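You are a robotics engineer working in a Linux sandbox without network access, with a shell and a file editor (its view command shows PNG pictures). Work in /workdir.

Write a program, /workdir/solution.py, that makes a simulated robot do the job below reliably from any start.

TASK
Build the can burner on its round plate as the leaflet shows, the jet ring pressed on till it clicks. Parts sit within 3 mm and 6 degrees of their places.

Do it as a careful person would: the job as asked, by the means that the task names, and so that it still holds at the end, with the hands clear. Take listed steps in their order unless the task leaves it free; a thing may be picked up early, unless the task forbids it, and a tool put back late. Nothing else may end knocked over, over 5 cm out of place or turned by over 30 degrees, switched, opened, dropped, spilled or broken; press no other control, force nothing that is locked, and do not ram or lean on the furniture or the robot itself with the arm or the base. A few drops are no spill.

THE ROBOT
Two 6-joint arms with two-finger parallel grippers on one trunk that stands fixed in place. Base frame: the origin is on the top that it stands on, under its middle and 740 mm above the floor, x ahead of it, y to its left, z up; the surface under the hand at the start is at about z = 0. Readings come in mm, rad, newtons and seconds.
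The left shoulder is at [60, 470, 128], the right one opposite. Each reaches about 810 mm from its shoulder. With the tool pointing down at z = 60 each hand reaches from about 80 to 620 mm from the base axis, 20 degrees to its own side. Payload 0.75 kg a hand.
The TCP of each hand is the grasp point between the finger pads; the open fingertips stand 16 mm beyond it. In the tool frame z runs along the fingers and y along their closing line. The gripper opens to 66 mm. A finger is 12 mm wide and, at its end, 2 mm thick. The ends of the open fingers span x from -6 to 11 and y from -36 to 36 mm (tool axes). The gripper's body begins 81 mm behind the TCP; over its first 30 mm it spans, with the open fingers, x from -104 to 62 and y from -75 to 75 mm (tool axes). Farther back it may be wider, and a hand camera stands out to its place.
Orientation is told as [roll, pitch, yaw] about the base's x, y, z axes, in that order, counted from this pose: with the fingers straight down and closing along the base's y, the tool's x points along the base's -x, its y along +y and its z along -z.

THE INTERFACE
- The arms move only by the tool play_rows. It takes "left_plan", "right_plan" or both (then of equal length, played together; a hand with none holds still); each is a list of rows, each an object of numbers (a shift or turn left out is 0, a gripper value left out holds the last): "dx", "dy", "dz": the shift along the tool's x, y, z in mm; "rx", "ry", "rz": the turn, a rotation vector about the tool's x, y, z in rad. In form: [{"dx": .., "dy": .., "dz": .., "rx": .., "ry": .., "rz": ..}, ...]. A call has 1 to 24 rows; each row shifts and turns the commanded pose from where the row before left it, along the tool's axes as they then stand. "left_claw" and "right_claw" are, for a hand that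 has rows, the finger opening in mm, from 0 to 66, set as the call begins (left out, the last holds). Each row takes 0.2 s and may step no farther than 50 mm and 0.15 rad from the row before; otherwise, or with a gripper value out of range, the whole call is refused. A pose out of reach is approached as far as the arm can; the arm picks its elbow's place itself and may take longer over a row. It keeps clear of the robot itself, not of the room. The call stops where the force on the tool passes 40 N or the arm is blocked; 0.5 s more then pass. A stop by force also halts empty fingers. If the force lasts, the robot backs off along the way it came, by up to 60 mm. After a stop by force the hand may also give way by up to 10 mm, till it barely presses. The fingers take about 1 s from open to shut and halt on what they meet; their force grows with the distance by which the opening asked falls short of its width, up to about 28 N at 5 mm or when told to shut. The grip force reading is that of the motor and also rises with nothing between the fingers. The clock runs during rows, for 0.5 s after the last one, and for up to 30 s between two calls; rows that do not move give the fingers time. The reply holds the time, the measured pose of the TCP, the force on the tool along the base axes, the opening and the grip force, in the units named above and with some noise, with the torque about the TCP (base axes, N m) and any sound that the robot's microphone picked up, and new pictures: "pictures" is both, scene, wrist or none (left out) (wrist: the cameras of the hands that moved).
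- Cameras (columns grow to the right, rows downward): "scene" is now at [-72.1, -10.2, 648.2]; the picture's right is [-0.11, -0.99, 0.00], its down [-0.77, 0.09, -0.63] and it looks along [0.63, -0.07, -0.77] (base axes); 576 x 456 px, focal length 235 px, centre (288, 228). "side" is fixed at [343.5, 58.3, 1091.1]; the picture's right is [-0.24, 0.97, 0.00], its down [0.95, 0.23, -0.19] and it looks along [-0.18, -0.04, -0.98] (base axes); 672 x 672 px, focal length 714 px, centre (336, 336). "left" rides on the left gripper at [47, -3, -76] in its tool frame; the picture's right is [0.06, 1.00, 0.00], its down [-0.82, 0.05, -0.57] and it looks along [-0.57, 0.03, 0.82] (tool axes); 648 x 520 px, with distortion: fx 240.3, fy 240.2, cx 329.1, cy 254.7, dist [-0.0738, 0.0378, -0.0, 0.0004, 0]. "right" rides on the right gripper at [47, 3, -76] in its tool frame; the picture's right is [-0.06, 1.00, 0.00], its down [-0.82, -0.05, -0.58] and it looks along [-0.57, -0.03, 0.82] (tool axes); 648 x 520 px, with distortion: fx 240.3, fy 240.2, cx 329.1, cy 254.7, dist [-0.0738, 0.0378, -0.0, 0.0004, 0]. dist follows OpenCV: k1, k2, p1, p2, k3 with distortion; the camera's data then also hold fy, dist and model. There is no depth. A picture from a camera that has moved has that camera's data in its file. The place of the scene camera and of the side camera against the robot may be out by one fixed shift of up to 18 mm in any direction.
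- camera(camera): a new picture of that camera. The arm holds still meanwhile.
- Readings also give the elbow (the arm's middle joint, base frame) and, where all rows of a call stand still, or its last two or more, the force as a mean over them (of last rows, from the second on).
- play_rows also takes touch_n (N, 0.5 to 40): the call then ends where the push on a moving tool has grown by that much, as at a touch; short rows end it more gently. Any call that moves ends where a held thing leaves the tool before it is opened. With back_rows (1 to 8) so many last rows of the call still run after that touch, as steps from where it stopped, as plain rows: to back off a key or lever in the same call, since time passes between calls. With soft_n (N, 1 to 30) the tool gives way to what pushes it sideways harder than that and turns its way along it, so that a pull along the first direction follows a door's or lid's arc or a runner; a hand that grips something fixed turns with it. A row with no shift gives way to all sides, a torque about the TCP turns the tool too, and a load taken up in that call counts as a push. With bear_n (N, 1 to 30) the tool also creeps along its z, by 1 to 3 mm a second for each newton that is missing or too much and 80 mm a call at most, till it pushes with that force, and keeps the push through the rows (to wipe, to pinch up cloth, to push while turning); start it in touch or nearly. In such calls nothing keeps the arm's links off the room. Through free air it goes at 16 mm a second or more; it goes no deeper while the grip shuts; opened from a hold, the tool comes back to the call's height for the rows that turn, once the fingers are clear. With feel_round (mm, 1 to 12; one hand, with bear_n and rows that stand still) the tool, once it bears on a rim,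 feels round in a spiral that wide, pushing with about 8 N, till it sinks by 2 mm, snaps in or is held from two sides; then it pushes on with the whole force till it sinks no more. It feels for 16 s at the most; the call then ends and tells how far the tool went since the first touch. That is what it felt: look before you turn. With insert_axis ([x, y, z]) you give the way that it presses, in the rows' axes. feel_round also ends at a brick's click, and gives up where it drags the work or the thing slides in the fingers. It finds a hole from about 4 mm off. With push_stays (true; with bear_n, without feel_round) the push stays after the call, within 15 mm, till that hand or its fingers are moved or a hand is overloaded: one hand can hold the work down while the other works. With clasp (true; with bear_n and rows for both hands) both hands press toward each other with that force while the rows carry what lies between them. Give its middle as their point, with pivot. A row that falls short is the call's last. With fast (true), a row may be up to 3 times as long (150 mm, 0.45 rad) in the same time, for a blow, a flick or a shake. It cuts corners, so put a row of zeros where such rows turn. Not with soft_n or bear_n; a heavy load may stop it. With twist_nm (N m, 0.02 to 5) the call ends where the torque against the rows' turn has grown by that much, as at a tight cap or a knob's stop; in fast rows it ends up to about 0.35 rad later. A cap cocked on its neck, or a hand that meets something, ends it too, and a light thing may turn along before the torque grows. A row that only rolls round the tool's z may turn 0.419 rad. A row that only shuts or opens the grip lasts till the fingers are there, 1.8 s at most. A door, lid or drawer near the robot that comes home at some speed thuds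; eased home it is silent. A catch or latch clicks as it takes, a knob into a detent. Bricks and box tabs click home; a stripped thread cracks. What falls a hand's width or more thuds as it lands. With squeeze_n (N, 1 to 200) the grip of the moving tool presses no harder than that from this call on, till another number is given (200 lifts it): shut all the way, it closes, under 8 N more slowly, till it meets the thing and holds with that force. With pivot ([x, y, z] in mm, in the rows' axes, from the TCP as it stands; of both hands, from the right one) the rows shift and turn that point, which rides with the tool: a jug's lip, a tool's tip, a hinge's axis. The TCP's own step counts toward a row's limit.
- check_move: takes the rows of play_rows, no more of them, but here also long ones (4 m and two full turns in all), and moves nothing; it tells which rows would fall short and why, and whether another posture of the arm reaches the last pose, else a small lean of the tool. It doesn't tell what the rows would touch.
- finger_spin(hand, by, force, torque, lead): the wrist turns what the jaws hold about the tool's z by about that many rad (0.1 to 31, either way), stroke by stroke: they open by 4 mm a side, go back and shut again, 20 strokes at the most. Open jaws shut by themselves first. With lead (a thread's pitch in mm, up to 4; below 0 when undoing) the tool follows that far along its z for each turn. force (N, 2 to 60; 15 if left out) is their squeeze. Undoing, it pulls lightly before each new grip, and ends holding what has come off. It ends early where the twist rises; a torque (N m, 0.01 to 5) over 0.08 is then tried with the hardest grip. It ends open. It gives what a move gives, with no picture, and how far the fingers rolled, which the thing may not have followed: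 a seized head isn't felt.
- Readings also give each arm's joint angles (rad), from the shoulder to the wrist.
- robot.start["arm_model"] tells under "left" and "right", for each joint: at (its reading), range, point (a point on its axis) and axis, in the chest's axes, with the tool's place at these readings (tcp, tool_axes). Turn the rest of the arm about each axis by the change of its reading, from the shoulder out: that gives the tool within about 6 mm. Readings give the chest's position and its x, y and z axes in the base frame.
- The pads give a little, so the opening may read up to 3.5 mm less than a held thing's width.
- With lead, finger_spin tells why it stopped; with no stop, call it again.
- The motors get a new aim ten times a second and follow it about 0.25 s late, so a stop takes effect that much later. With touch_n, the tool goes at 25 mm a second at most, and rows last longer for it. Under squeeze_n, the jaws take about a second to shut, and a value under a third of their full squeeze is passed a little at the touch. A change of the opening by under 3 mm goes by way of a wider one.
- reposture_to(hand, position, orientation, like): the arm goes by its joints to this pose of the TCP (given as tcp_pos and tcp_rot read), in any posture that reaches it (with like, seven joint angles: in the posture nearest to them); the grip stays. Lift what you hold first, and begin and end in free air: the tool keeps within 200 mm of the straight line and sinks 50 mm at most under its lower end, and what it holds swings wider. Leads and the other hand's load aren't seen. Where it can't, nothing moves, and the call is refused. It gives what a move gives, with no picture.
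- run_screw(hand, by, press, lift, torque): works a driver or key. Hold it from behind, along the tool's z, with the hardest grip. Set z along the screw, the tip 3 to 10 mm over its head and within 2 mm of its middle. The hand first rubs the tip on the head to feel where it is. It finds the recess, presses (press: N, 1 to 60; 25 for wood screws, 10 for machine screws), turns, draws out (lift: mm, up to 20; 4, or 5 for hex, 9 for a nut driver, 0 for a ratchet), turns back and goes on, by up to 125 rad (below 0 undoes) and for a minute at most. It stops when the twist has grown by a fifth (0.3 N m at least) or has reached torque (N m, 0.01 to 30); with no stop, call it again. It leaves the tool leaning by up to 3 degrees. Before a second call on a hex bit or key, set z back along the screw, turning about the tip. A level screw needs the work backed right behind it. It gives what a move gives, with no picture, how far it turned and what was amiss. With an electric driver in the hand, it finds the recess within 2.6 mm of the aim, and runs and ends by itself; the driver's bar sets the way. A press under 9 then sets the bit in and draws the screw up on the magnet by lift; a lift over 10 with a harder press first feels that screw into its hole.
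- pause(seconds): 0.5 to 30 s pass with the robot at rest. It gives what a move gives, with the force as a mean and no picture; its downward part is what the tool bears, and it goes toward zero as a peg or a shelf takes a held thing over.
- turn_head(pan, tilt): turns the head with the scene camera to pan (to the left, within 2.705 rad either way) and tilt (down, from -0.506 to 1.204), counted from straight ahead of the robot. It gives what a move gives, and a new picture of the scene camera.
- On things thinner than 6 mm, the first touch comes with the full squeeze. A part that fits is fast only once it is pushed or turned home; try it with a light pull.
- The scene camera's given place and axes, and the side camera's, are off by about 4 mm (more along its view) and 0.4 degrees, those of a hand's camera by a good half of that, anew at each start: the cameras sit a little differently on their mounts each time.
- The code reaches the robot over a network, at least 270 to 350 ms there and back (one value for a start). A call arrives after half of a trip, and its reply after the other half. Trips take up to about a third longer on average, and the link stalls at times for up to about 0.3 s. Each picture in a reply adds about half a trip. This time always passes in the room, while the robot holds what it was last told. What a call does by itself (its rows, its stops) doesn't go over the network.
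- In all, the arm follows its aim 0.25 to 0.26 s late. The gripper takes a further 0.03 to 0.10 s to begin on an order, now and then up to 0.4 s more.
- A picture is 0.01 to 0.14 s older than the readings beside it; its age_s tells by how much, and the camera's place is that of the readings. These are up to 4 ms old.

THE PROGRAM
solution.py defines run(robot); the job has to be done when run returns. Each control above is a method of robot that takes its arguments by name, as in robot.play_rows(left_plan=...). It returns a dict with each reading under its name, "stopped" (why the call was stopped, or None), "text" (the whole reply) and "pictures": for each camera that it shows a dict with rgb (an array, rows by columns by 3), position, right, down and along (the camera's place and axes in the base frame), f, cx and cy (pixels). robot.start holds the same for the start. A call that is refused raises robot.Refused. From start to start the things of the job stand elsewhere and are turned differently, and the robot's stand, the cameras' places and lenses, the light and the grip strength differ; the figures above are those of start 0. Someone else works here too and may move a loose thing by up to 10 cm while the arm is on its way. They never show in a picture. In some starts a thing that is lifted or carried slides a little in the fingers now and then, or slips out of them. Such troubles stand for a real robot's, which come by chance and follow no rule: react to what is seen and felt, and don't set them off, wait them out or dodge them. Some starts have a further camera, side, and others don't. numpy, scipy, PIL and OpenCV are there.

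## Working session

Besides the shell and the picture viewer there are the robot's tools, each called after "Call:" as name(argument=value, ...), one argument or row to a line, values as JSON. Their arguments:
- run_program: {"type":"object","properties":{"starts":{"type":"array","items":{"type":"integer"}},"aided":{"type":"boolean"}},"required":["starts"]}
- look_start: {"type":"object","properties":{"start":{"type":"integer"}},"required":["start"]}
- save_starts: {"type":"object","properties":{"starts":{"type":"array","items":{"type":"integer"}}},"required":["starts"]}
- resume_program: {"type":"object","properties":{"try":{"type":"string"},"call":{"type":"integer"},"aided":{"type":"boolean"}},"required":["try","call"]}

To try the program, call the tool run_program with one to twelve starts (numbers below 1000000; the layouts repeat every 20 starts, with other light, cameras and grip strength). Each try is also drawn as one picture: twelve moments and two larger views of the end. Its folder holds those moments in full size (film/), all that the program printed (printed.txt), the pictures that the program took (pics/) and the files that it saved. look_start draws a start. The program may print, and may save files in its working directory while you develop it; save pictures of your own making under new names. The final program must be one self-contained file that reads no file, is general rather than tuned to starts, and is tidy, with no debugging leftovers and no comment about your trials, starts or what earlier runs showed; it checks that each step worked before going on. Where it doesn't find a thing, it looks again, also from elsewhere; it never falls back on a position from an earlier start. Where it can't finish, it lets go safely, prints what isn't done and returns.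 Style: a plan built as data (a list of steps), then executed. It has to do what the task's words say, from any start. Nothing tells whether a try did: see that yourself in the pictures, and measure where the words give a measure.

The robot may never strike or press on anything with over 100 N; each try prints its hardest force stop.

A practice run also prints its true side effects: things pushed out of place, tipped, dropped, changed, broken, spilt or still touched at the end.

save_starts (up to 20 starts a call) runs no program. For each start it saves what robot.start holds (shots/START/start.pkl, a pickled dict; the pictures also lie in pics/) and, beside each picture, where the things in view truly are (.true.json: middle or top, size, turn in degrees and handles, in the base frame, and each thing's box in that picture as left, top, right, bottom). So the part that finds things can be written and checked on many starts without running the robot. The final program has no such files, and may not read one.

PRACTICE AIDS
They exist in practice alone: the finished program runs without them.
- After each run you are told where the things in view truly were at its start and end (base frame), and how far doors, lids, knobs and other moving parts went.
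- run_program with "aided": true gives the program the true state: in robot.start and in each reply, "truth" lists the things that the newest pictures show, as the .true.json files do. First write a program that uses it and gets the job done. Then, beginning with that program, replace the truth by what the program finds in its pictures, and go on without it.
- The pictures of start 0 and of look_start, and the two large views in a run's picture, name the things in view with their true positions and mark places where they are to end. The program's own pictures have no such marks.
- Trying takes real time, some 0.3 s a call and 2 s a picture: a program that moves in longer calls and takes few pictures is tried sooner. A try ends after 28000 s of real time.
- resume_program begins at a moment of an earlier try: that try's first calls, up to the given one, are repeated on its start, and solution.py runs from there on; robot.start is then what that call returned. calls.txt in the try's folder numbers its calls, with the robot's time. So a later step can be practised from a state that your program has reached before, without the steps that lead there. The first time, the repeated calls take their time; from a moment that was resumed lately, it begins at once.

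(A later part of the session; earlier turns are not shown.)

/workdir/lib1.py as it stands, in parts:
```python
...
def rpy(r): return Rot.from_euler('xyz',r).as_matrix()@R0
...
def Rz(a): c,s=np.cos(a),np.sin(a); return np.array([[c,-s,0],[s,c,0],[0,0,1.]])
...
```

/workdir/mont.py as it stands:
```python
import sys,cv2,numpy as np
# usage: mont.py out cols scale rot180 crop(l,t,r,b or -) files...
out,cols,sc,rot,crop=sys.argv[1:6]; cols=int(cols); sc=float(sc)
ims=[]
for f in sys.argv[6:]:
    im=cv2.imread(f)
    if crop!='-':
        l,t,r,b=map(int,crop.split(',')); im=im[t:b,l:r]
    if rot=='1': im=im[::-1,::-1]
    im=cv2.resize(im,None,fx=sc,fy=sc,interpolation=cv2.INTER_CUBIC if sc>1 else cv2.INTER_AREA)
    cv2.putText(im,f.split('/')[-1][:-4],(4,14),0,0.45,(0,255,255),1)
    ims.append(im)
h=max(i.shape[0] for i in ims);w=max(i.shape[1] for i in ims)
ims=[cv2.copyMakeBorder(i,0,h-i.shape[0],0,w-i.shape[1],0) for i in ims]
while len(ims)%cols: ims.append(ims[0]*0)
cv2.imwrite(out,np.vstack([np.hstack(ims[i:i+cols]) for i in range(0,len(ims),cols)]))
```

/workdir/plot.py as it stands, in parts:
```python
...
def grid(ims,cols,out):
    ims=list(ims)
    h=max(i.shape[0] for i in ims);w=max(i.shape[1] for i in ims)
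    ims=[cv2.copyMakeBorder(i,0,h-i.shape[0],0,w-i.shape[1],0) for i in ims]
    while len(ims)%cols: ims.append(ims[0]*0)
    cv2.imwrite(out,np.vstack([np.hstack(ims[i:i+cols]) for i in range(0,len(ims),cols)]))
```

Call:
run_program(
  starts=[1,6,9],
  aided=true,
)

```text
start 1: the program ran to its end; ended at 192 s after 95 calls; force stops 2, the hardest at 40 N; side effects: none; picture: runs/004_start1/film.png
truly, at the start (base frame, mm): blue fuel cup middle [385.0, -42.0, 18.0], turned 84.0 degrees; black felt wick middle [339.0, 301.0, 22.0], turned -51.0 degrees; copper inner wall middle [213.0, 198.0, 26.0], turned 108.0 degrees; brass filler plug middle [156.0, 10.0, 19.0], turned 16.0 degrees; steel pot support middle [305.0, -170.0, 48.0], turned -90.0 degrees; brass pot support middle [380.0, -170.0, 48.0], turned -90.0 degrees; red jet ring middle [207.0, -233.0, 24.0], turned -112.0 degrees; can burner board middle [294.0, 30.0, 12.0], turned -90.0 degrees; steel priming plate middle [259.0, 30.0, 20.0], turned -90.0 degrees; can burner leaflet middle [566.0, 35.0, 133.0], turned -89.0 degrees
truly, at the end (base frame, mm): blue fuel cup middle [385.0, -42.0, 18.0], turned 84.0 degrees; black felt wick middle [339.0, 301.0, 22.0], turned -51.0 degrees; copper inner wall middle [213.0, 198.0, 26.0], turned 108.0 degrees; brass filler plug middle [156.0, 10.0, 19.0], turned 16.0 degrees; steel pot support middle [305.0, -170.0, 48.0], turned -90.0 degrees; brass pot support middle [380.0, -170.0, 48.0], turned -90.0 degrees; red jet ring middle [207.0, -233.0, 24.0], turned -112.0 degrees; steel priming plate middle [259.0, 30.0, 20.0], turned -90.0 degrees; can burner board middle [294.0, 30.0, 12.0], turned -90.0 degrees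; can burner leaflet middle [566.0, 35.0, 133.0], turned -89.0 degrees
left t 2.8 cmd [250. 330. 220.] [ 0.   0.  -0.7] got-cmd [ 2.4 -1.1  0.5] [-0.73 -0.06 -0.11] F [ 7.6 -4.3  2.2] w 65.9 None
right t 4.9 cmd [ 250. -330.  220.] [0.  0.  0.7] got-cmd [2.4 0.5 1.6] [ 0.07 -0.09 -0.24] F [6.5 4.7 4.8] w 65.9 None
right t 97.2 cmd [ 250. -330.  220.] [0.  0.  0.7] got-cmd [ 78.8 324.6  18.5] [  12.8    -3.22 -152.86] F [ -5.6 -10.9  -4.8] w 65.9 None
left t 105.5 cmd [248.4   49.36 140.  ] [-0.07 -0.18 -0.03] got-cmd [98.4  43.44 73.3 ] [  6.54  17.86 -83.4 ] F [ 7.1 -9.2  5.9] w 65.9 stopped in row 2 (left hand): the force on the tool passed its limit at 40 N (the readings are from after the stop) (hand on the other arm); the commanded pose is now the measured one
left t 139.9 cmd [226.9   26.3  159.47] [-0.   -0.08 -0.17] got-cmd [-24.1  -11.9  -16.77] [  2.5    0.25 -14.41] F [-1.5  6.6 -3.2] w 65.9 stopped in row 11 (left hand): the force on the tool passed its limit at 40 N (the readings are from after the stop) (hand on the other arm); the commanded pose is now the measured one
left t 192.0 cmd [250. 330. 220.] [ 0.   0.  -0.7] got-cmd [-32.   -6.6 -29.3] [-1.81 -1.11  0.97] F [ 5.3 -4.6  1.6] w 65.9 None

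start 6: the program ran to its end; ended at 196 s after 92 calls; force stops 0; side effects: none; picture: runs/004_start6/film.png
truly, at the start (base frame, mm): blue fuel cup middle [362.0, 257.0, 18.0], turned 13.0 degrees; black felt wick middle [198.0, 27.0, 22.0], turned 6.0 degrees; copper inner wall middle [232.0, 251.0, 26.0], turned 1.0 degrees; brass filler plug middle [443.0, -121.0, 19.0], turned -97.0 degrees; steel pot support middle [355.0, -220.0, 48.0], turned -90.0 degrees; brass pot support middle [430.0, -220.0, 48.0], turned -90.0 degrees; red jet ring middle [219.0, -162.0, 24.0], turned -80.0 degrees; steel priming plate middle [309.0, -20.0, 20.0], turned -90.0 degrees; can burner board middle [344.0, -20.0, 12.0], turned -90.0 degrees; can burner leaflet middle [610.0, -30.0, 133.0], turned -88.0 degrees
truly, at the end (base frame, mm): blue fuel cup middle [362.0, 257.0, 18.0], turned 13.0 degrees; black felt wick middle [198.0, 27.0, 22.0], turned 6.0 degrees; copper inner wall middle [232.0, 251.0, 26.0], turned 1.0 degrees; brass filler plug middle [443.0, -121.0, 19.0], turned -97.0 degrees; steel pot support middle [355.0, -220.0, 48.0], turned -90.0 degrees; brass pot support middle [430.0, -220.0, 48.0], turned -90.0 degrees; red jet ring middle [219.0, -162.0, 24.0], turned -80.0 degrees; steel priming plate middle [309.0, -20.0, 20.0], turned -90.0 degrees; can burner board middle [344.0, -20.0, 12.0], turned -90.0 degrees
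left t 1.9 cmd [250. 330. 220.] [ 0.   0.  -0.7] got-cmd [-1.  -2.5 -1.7] [-0.26 -0.31  0.18] F [ 6.  -4.7  3.7] w 65.9 None
right t 4.6 cmd [ 250. -330.  220.] [0.  0.  0.7] got-cmd [1.  0.8 1.7] [ 0.43 -0.24 -0.01] F [5.9 4.5 2.9] w 65.9 None
right t 101.5 cmd [ 250. -330.  220.] [0.  0.  0.7] got-cmd [-1.1  1.8  0.9] [ 0.52 -0.61  0.22] F [6.5 4.9 2.9] w 65.9 None
skip [327.01  -1.93 140.  ]
skip [284.24 -35.37 140.  ]
left t 195.4 cmd [250. 330. 220.] [ 0.   0.  -0.7] got-cmd [ 1.5 -1.5 -0.2] [-0.36 -0.6  -0.62] F [ 5.9 -4.3  2.7] w 65.9 None

start 9: the program ran to its end; ended at 204 s after 92 calls; force stops 0; side effects: none; picture: runs/004_start9/film.png
truly, at the start (base frame, mm): blue fuel cup middle [344.0, 210.0, 18.0], turned -56.0 degrees; black felt wick middle [219.0, 289.0, 22.0], turned 153.0 degrees; copper inner wall middle [419.0, 212.0, 26.0], turned 58.0 degrees; brass filler plug middle [306.0, -261.0, 19.0], turned 168.0 degrees; steel pot support middle [355.0, -220.0, 48.0], turned -90.0 degrees; brass pot support middle [430.0, -220.0, 48.0], turned -90.0 degrees; red jet ring middle [137.0, 55.0, 15.0], turned -69.0 degrees; steel priming plate middle [309.0, -20.0, 20.0], turned -90.0 degrees; can burner board middle [344.0, -20.0, 12.0], turned -90.0 degrees; can burner leaflet middle [611.0, -8.0, 133.0], turned -92.0 degrees
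truly, at the end (base frame, mm): blue fuel cup middle [344.0, 210.0, 18.0], turned -56.0 degrees; black felt wick middle [219.0, 289.0, 22.0], turned 153.0 degrees; copper inner wall middle [419.0, 212.0, 26.0], turned 58.0 degrees; brass filler plug middle [306.0, -261.0, 19.0], turned 168.0 degrees; steel pot support middle [355.0, -220.0, 48.0], turned -90.0 degrees; brass pot support middle [430.0, -220.0, 48.0], turned -90.0 degrees; red jet ring middle [137.0, 55.0, 15.0], turned -69.0 degrees; steel priming plate middle [309.0, -20.0, 20.0], turned -90.0 degrees; can burner board middle [344.0, -20.0, 12.0], turned -90.0 degrees
left t 2.0 cmd [250. 330. 220.] [ 0.   0.  -0.7] got-cmd [ 0.9 -2.  -0.4] [-0.25  0.06 -0.11] F [ 6.5 -5.9  5.6] w 66.0 None
right t 4.8 cmd [ 250. -330.  220.] [0.  0.  0.7] got-cmd [1.6 1.3 0.3] [ 0.58 -0.34 -0.18] F [7.1 5.1 3.2] w 66.0 None
right t 105.4 cmd [ 250. -330.  220.] [0.  0.  0.7] got-cmd [-0.8  1.4  1.2] [ 0.46 -0.36  0.11] F [7.7 4.2 4.2] w 66.0 None
skip [327.01  -1.93 140.  ]
skip [284.24 -35.37 140.  ]
left t 203.5 cmd [250. 330. 220.] [ 0.   0.  -0.7] got-cmd [ 2.1 -1.8 -2. ] [-0.54 -0.37 -0.57] F [ 6.  -4.5  3.3] w 66.0 None
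```

```bash
cd /workdir; python3 mont.py v/a.png 6 0.5 0 0,0,648,420 $(ls runs/004_start6/pics/*right.png | tail -22)
```

```text
(no output)
```

View /workdir/v/a.png

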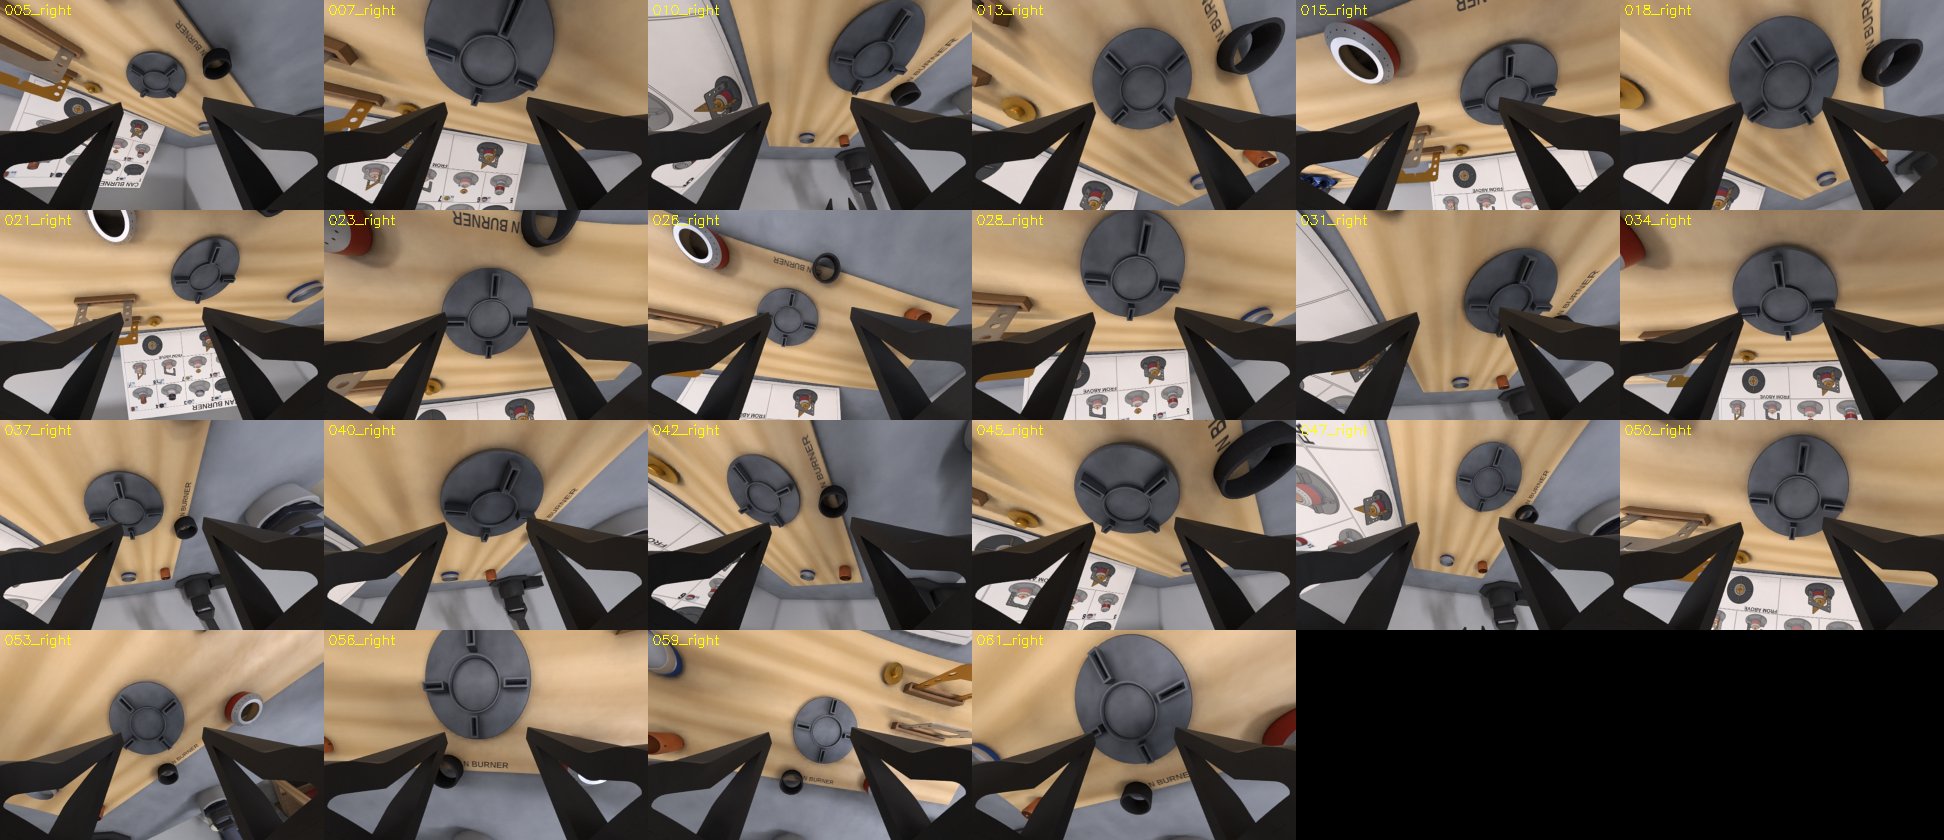

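```bash
cd /workdir; P=runs/004_start6/pics; python3 mont.py v/a.png 2 3 0 170,0,490,290 $P/061_right.png $P/018_right.png; python3 - <<'E'
import pickle
log=pickle.load(open('runs/004_start1/log.pkl','rb'))
base=set(log[1]['r'])
for e in log[1:]:
    x={k:v for k,v in e['r'].items() if k not in base and 'mean' not in k and 'allow' not in k and 'so far' not in k}
    if x: print(e['r']['time'],x)
import numpy as np
from lib1 import *
for s in range(0,20,2):
    d=pickle.load(open(f'shots/{s}/start.pkl','rb'))
    for side in ('left','right'):
        c=d['pictures'][side];R=rpy(d[side+'_tcp_rot']);p=np.array(d[side+'_tcp_pos'])
        print(s,side,R.T@(c['position']-p),R.T@c['along'],R.T@c['right'],c['f'],c['cx'],c['cy'],c['dist'][:2],c['rgb'].shape)
    c=d['pictures']['scene'];print('    ',c['position'],c['f'],c['rgb'].shape,d['head pan, tilt'])
E
```

```text
87.0 {'right hand out of reach, approached as far as the arm can': 'row 14 (row 14: joint 6 at its end (1 is at the shoulder); short by 1.0 mm and 0.052 rad)'}
89.4 {'right hand out of reach, approached as far as the arm can': 'row 1 (row 1: joint 6 at its end (1 is at the shoulder); short by 25.0 mm and 0.122 rad)'}
92.1 {'right hand out of reach, approached as far as the arm can': 'row 1 (row 1: the arm is stretched; short by 6.0 mm and 0.017 rad)'}
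93.4 {'right hand out of reach, approached as far as the arm can': 'row 1 (row 1: the arm is stretched; short by 3.0 mm and 0.0 rad)'}
94.8 {'right hand out of reach, approached as far as the arm can': 'row 2 (row 2: joint 6 at its end (1 is at the shoulder); short by 30.0 mm and 0.087 rad)'}
96.1 {'right hand out of reach, approached as far as the arm can': 'row 1 (row 1: the arm is stretched; short by 8.0 mm and 0.0 rad)'}
97.2 {'right hand out of reach, approached as far as the arm can': 'row 1 (row 1: the arm is stretched; short by 24.0 mm and 0.122 rad)'}
103.6 {'left hand out of reach, approached as far as the arm can': 'row 1 (row 1: the arm would meet the other arm; short by 10.0 mm and 0.122 rad)'}
105.5 {'stopped in row 2 (left hand)': 'the force on the tool passed its limit at 40 N (the readings are from after the stop) (hand on the other arm); the commanded pose is now the measured one'}
139.9 {'stopped in row 11 (left hand)': 'the force on the tool passed its limit at 40 N (the readings are from after the stop) (hand on the other arm); the commanded pose is now the measured one'}
159.1 {'left hand out of reach, approached as far as the arm can': 'row 3 (row 3: the arm would meet the other arm; short by 13.0 mm and 0.017 rad)'}
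160.4 {'left hand out of reach, approached as far as the arm can': 'row 1 (row 1: the arm would meet the other arm; short by 27.0 mm and 0.0 rad)'}
0 left [ 47.08  -2.41 -77.01] [-0.57  0.03  0.82] [ 0.06  1.   -0.  ] 240.3 329.1 254.7 [-0.07  0.04] (520, 648, 3)
0 right [ 47.08   3.37 -75.66] [-0.57 -0.03  0.82] [-0.06  1.   -0.  ] 240.3 329.1 254.7 [-0.07  0.04] (520, 648, 3)
     [-72.1 -10.2 648.2] 235.0 (456, 576, 3) [-0.115, 0.885]
2 left [ 47.57  -3.21 -76.74] [-0.58  0.03  0.82] [0.06 1.   0.  ] 240.3 329.1 254.7 [-0.07  0.04] (520, 648, 3)
2 right [ 47.44   3.02 -75.71] [-0.58 -0.03  0.82] [-0.06  1.   -0.  ] 240.3 329.1 254.7 [-0.07  0.04] (520, 648, 3)
     [-91.4 -15.3 629.7] 284.3 (456, 576, 3) [-0.22, 1.119]
4 left [ 46.95  -2.15 -77.51] [-0.57  0.03  0.82] [ 0.06  1.   -0.  ] 240.3 329.1 254.7 [-0.07  0.04] (520, 648, 3)
4 right [ 47.12   3.73 -76.04] [-0.58 -0.03  0.82] [-0.06  1.    0.  ] 240.3 329.1 254.7 [-0.07  0.04] (520, 648, 3)
     [-75.5   7.  643.6] 276.1 (456, 576, 3) [0.084, 0.939]
6 left [ 47.51  -2.95 -76.66] [-0.57  0.03  0.82] [ 0.06  1.   -0.  ] 240.3 329.1 254.7 [-0.07  0.04] (520, 648, 3)
6 right [ 47.34   3.22 -75.87] [-0.57 -0.04  0.82] [-0.06  1.    0.  ] 240.3 329.1 254.7 [-0.07  0.04] (520, 648, 3)
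     [-81.5  -7.2 637.3] 266.7 (456, 576, 3) [-0.091, 1.016]
8 left [ 47.08  -2.   -77.35] [-0.57  0.03  0.82] [0.06 1.   0.  ] 240.3 329.1 254.7 [-0.07  0.04] (520, 648, 3)
8 right [ 46.76   3.31 -76.04] [-0.57 -0.03  0.82] [-0.06  1.    0.  ] 240.3 329.1 254.7 [-0.07  0.04] (520, 648, 3)
     [-87.9   3.6 631.3] 275.5 (456, 576, 3) [0.051, 1.096]
10 left [ 47.46  -2.66 -77.17] [-0.57  0.03  0.82] [0.06 1.   0.  ] 240.3 329.1 254.7 [-0.07  0.04] (520, 648, 3)
10 right [ 47.67   3.07 -76.22] [-0.57 -0.04  0.82] [-0.06  1.    0.  ] 240.3 329.1 254.7 [-0.07  0.04] (520, 648, 3)
     [-91.9   3.2 628.1] 287.0 (456, 576, 3) [0.047, 1.141]
12 left [ 46.54  -2.46 -77.23] [-0.58  0.03  0.82] [ 0.06  1.   -0.  ] 240.3 329.1 254.7 [-0.07  0.04] (520, 648, 3)
12 right [ 46.16   3.04 -75.98] [-0.57 -0.03  0.82] [-0.06  1.   -0.  ] 240.3 329.1 254.7 [-0.07  0.04] (520, 648, 3)
     [-97.7   8.1 624.3] 228.3 (456, 576, 3) [0.131, 1.201]
14 left [ 46.57  -2.8  -77.12] [-0.57  0.03  0.82] [ 0.06  1.   -0.  ] 240.3 329.1 254.7 [-0.07  0.04] (520, 648, 3)
14 right [ 46.45   2.91 -75.97] [-0.57 -0.04  0.82] [-0.06  1.    0.  ] 240.3 329.1 254.7 [-0.07  0.04] (520, 648, 3)
     [-78.4  -5.  640.4] 288.2 (456, 576, 3) [-0.063, 0.977]
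16 left [ 47.49  -2.4  -77.62] [-0.57  0.03  0.82] [0.06 1.   0.  ] 240.3 329.1 254.7 [-0.07  0.04] (520, 648, 3)
16 right [ 47.17   3.23 -75.92] [-0.57 -0.04  0.82] [-0.06  1.    0.  ] 240.3 329.1 254.7 [-0.07  0.04] (520, 648, 3)
     [-90.3   0.8 629.2] 249.9 (456, 576, 3) [0.01, 1.124]
18 left [ 47.28  -2.51 -76.71] [-0.57  0.03  0.82] [ 0.06  1.   -0.  ] 240.3 329.1 254.7 [-0.07  0.04] (520, 648, 3)
18 right [ 47.16   2.99 -75.62] [-0.58 -0.04  0.82] [-0.06  1.   -0.  ] 240.3 329.1 254.7 [-0.07  0.04] (520, 648, 3)
     [-95.3 -11.1 626.1] 246.2 (456, 576, 3) [-0.169, 1.169]
```

View /workdir/v/a.png

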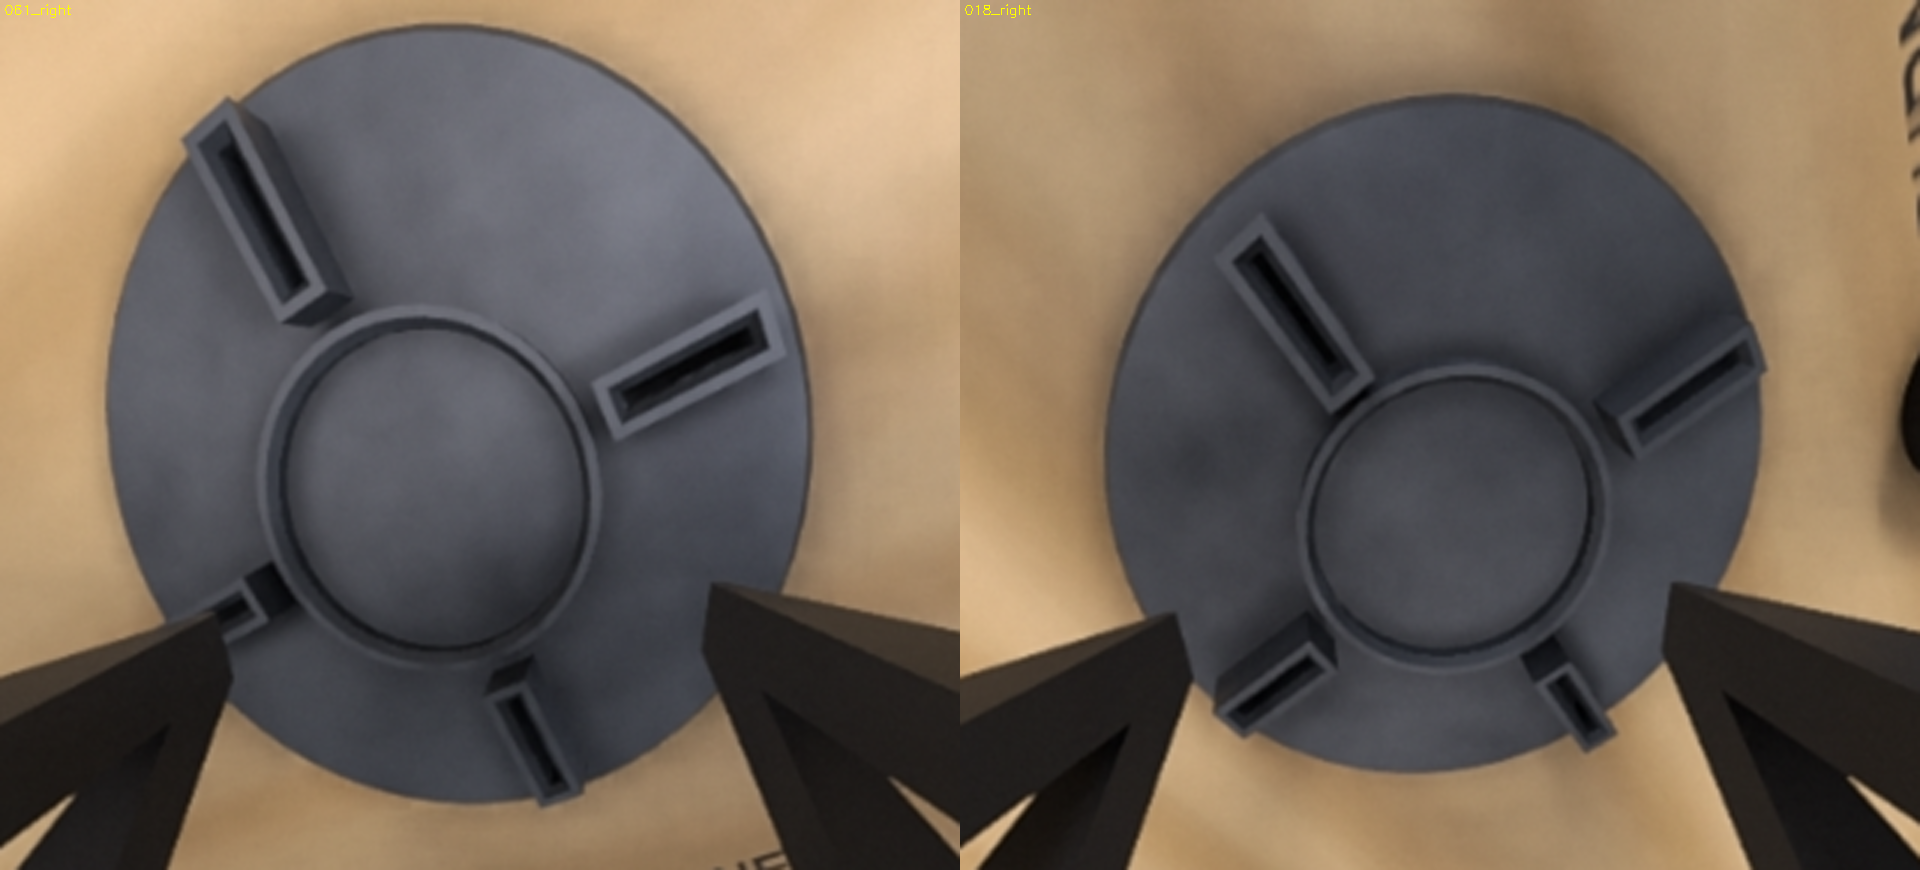

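```bash
cd /workdir; cat > res.py <<'E'
# research tools
from lib1 import *
from plot import *
from scipy.optimize import least_squares
def HT(R,p):
    T=np.eye(4);T[:3,:3]=R;T[:3,3]=p;return T
def ap(T,P): return P@T[:3,:3].T+T[:3,3]
inv=np.linalg.inv
def ex(v): return HT(cv2.Rodrigues(np.array(v[3:6],float))[0],v[:3])
def lg(T): return np.r_[T[:3,3],cv2.Rodrigues(T[:3,:3])[0].ravel()]
class V:
    def __init__(s,c):
        s.rgb=np.array(c['rgb']); s.f=np.array([c['f'],c.get('fy',c['f'])]); s.c=np.array([c['cx'],c['cy']]); s.k=np.array(c.get('dist',[0]*5),float)
        U,_,W=np.linalg.svd(np.array([c['right'],c['down'],c['along']]).T)
        s.T=HT(U@W,c['position']); s.im=cv2.GaussianBlur(s.rgb.astype(np.float32),(0,0),0.7); s.h,s.w=s.rgb.shape[:2]
        s.mask=np.zeros((s.h,s.w),np.uint8)
    def proj(s,P):
        z=np.maximum(P[...,2:3],1e-3); n=P[...,:2]/z; r2=(n**2).sum(-1,keepdims=True); x,y=n[...,:1],n[...,1:]
        k1,k2,p1,p2,_=s.k
        d=n*(1+k1*r2+k2*r2*r2)+np.concatenate([2*p1*x*y+p2*(r2+2*x*x),p1*(r2+2*y*y)+2*p2*x*y],-1)
        return d*s.f+s.c
    def rays(s,uv):
        Km=np.array([[s.f[0],0,s.c[0]],[0,s.f[1],s.c[1]],[0,0,1]])
        n=cv2.undistortPointsIter(np.array(uv,float).reshape(-1,1,2),Km,s.k,None,None,(3,50,1e-6)).reshape(-1,2); return np.c_[n,np.ones(len(n))]
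    def ok(s,uv,m=4):
        g=(uv[:,0]>m)&(uv[:,1]>m)&(uv[:,0]<s.w-m-1)&(uv[:,1]<s.h-m-1)
        i=np.clip(uv,0,[s.w-1,s.h-1]).astype(int); return g&(s.mask[i[:,1],i[:,0]]==0)
    def search(s,uv,n,rng,chan=None,pol=None):
        t=np.arange(-rng-1,rng+1.01,.5); G=(uv[:,None]+t[None,:,None]*n[:,None]).astype(np.float32)
        im=s.im if chan is None else chan
        pr=cv2.remap(im,G[...,0],G[...,1],cv2.INTER_CUBIC,borderMode=cv2.BORDER_REPLICATE)
        if pr.ndim==2: pr=pr[...,None]
        d=pr[:,2:]-pr[:,:-2]; g=np.sqrt((d**2).mean(-1)); t=t[1:-1]
        if pol is not None: g=g*((d.sum(-1)*pol[:,None])>=0)
        pk=(g[:,1:-1]>=g[:,2:])&(g[:,1:-1]>g[:,:-2])
        sc=np.sqrt(g[:,1:-1])*pk*np.exp(-.5*(t[1:-1]/(rng*.7))**2); i=sc.argmax(1)+1; r=np.arange(len(uv))
        a,b,c=g[r,i-1],g[r,i],g[r,i+1]
        return t[i]+.25*(a-c)/np.minimum(a-2*b+c,-1e-6), b*(sc.max(1)>0)
def circ(r,z,n=90):
    a=(np.arange(n)+.5)*2*np.pi/n; return np.c_[r*np.cos(a),r*np.sin(a),0*a+z],np.c_[-np.sin(a),np.cos(a),0*a]
def seg(a,b,n=10):
    a,b=np.array(a,float),np.array(b,float); t=(np.arange(n)+1)/(n+1); return a+t[:,None]*(b-a),np.tile((b-a)/np.linalg.norm(b-a),(n,1))
def cat(L): return np.vstack([l[0] for l in L]),np.vstack([l[1] for l in L]),np.concatenate([[i]*len(l[0]) for i,l in enumerate(L)])
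def hidden(P,eye,solid,far=80,step=.4,first=.8):
    d=eye-P; d/=np.linalg.norm(d,axis=1,keepdims=True)
    return solid(P[:,None]+np.arange(first,far,step)[None,:,None]*d[:,None]).any(1)
def normals(v,M,P,D):
    uv=v.proj(ap(M,P)); t=v.proj(ap(M,P+.1*D))-uv; t/=np.linalg.norm(t,axis=1,keepdims=True)+1e-9
    return uv,np.c_[-t[:,1],t[:,0]]
def draw(v,sets,box=None,sc=3):
    im=cv2.resize(v.rgb[...,::-1],None,fx=sc,fy=sc,interpolation=cv2.INTER_CUBIC)
    for uv,col in sets:
        for p in uv:
            if abs(p).max()<2000: cv2.circle(im,(int(round((p[0]+.5)*sc-.5)),int(round((p[1]+.5)*sc-.5))),1,col,-1)
    if box is not None:
        l,t,r,b=[int(max(0,x)*sc) for x in box]; im=im[t:b,l:r]
    return im
E
cat > an2.py <<'E'
from res import *
names='th r0 r1 hs x0 x1 w zb m0 m1 mw'.split()
G=np.array([4,29,31,9,32,59,4.6,21,33.6,57.4,3.])
def plate(g):
    th,r0,r1,hs,x0,x1,w,zb,m0,m1,mw=g
    L=[circ(64,0),circ(64,th),circ(r0,hs,50),circ(r1,hs,50)]
    for k in range(4):
        R=Rz(k*np.pi/2)
        for a,b,c in ((x0,x1,w),(m0,m1,mw)):
            q=[R@[a,-c,zb],R@[b,-c,zb],R@[b,c,zb],R@[a,c,zb]]
            L+=[seg(q[i],q[(i+1)%4],[10,3][i%2]) for i in range(4)]
    return cat(L)
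def solid(g):
    th,r0,r1,hs,x0,x1,w,zb,m0,m1,mw=g
    def f(P):
        r=np.hypot(P[...,0],P[...,1]);z=P[...,2];a=np.maximum(abs(P[...,0]),abs(P[...,1]));b=np.minimum(abs(P[...,0]),abs(P[...,1]))
        return (r<64)&(z<th)|(r>r0)&(r<r1)&(z<hs)|(a>x0)&(a<x1)&(b<w)&(z<zb)
    return f
def board():
    q=[[35-150,-380,0],[35+150,-380,0],[35+150,380,0],[35-150,380,0]]
    return cat([seg(q[i],q[(i+1)%4],[40,100][i%2]) for i in range(4)])
def load(run):
    log=pickle.load(open(f'runs/{run}/log.pkl','rb'))
    P=[t['centre'] for t in log[0]['r']['truth'] if 'plate' in t['name']][0]
    W=HT(np.eye(3),[P[0],P[1],9]); out=[]
    for side in('right','left'):
        E=[e for e in log if e['tag']=='plate' and e['side']==side and side in e['r']['pictures']]
        vs=[V(e['r']['pictures'][side]) for e in E]
        m=np.percentile([v.rgb.max(-1) for v in vs],85,axis=0)<95
        m=cv2.dilate(m.astype(np.uint8),np.ones((9,9)))
        for v,e in zip(vs,E): v.mask=m; v.e={k:x for k,x in e.items() if k!='r'}; v.r={k:x for k,x in e['r'].items() if k!='pictures'}; v.W=W; v.M=inv(v.T)@W; v.side=side; v.run=run
        out+=vs
    return out
def match(v,g,rng,coarse=False):
    P,D,I=plate(g); eye=inv(v.M)[:3,3]
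    uv,n=normals(v,v.M,P,D); ok=v.ok(uv)&~hidden(P,eye,solid(g),40)
    if coarse: ok&=I==1
    gap=np.linalg.norm(uv[I==0]-uv[I==1],axis=1); near=ok[I==0]
    if not coarse: ok[I==1]&=~near|(np.abs(((uv[I==0]-uv[I==1])*n[I==0]).sum(1))>3)
    idx=np.where(ok)[0]
    t,s=v.search(uv[idx],n[idx],rng,chan=v.im[...,0]-v.im[...,2] if coarse else None)
    k=s>(4 if coarse else 1.2)
    return idx[k],(uv[idx]+t[:,None]*n[idx])[k],n[idx][k]
def resid(v,M,P,m): return ((v.proj(ap(M,P[m[0]]))-m[1])*m[2]).sum(1)
def fitv(v,g,rng,coarse=False):
    m=match(v,g,rng,coarse);P=plate(g)[0]
    if coarse:
        f=lambda x:np.r_[resid(v,ex(x)@v.M,P,m)/2,x[:3]/5,x[3:]/.05]
        v.M=ex(least_squares(f,np.zeros(6),loss='soft_l1',x_scale=[1]*3+[.01]*3).x)@v.M
    else:
        o=least_squares(lambda x:resid(v,v.M@ex(x),P,m),np.zeros(6),loss='cauchy',f_scale=rng/5,x_scale=[1]*3+[.01]*3); v.M=v.M@ex(o.x); v.med=np.median(abs(o.fun))
    v.m=m
def yawsearch(v,g):
    P,D,I=plate(g);k=I>3;best=[]
    gx=cv2.Sobel(v.im.mean(-1),-1,1,0);gy=cv2.Sobel(v.im.mean(-1),-1,0,1)
    for a in np.arange(-.12,.12,.005):
        uv,n=normals(v,v.M@HT(Rz(a),[0,0,0]),P[k],D[k]);o=v.ok(uv);i=np.round(uv[o]).astype(int)
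        best.append((np.minimum(abs(gx[i[:,1],i[:,0]]*n[o,0]+gy[i[:,1],i[:,0]]*n[o,1]),40).sum(),a))
    v.M=v.M@HT(Rz(max(best)[1]),[0,0,0])
if __name__=='__main__':
    vs=load('004_start6')+load('004_start9')
    for v in vs:
        for r in (30,15,8,4): fitv(v,G,r,True)
    ims=[]
    for v in vs[1:24:4]:
        P,D,I=plate(G); uv=v.proj(ap(v.M,P))[~hidden(P,inv(v.M)[:3,3],solid(G))];c=uv.mean(0)
        ims.append(draw(v,[(uv,(0,255,0)),(v.proj(ap(inv(v.T)@v.W,P[I==1])),(0,0,255))],[c[0]-150,c[1]-150,c[0]+150,c[1]+130],2))
    grid(ims,3,'v/a.png'); pickle.dump(vs,open('v/vs.pkl','wb'))
E
time python3 an2.py
```

```text
real	0m5.294s
user	0m4.071s
sys	0m1.343s
```

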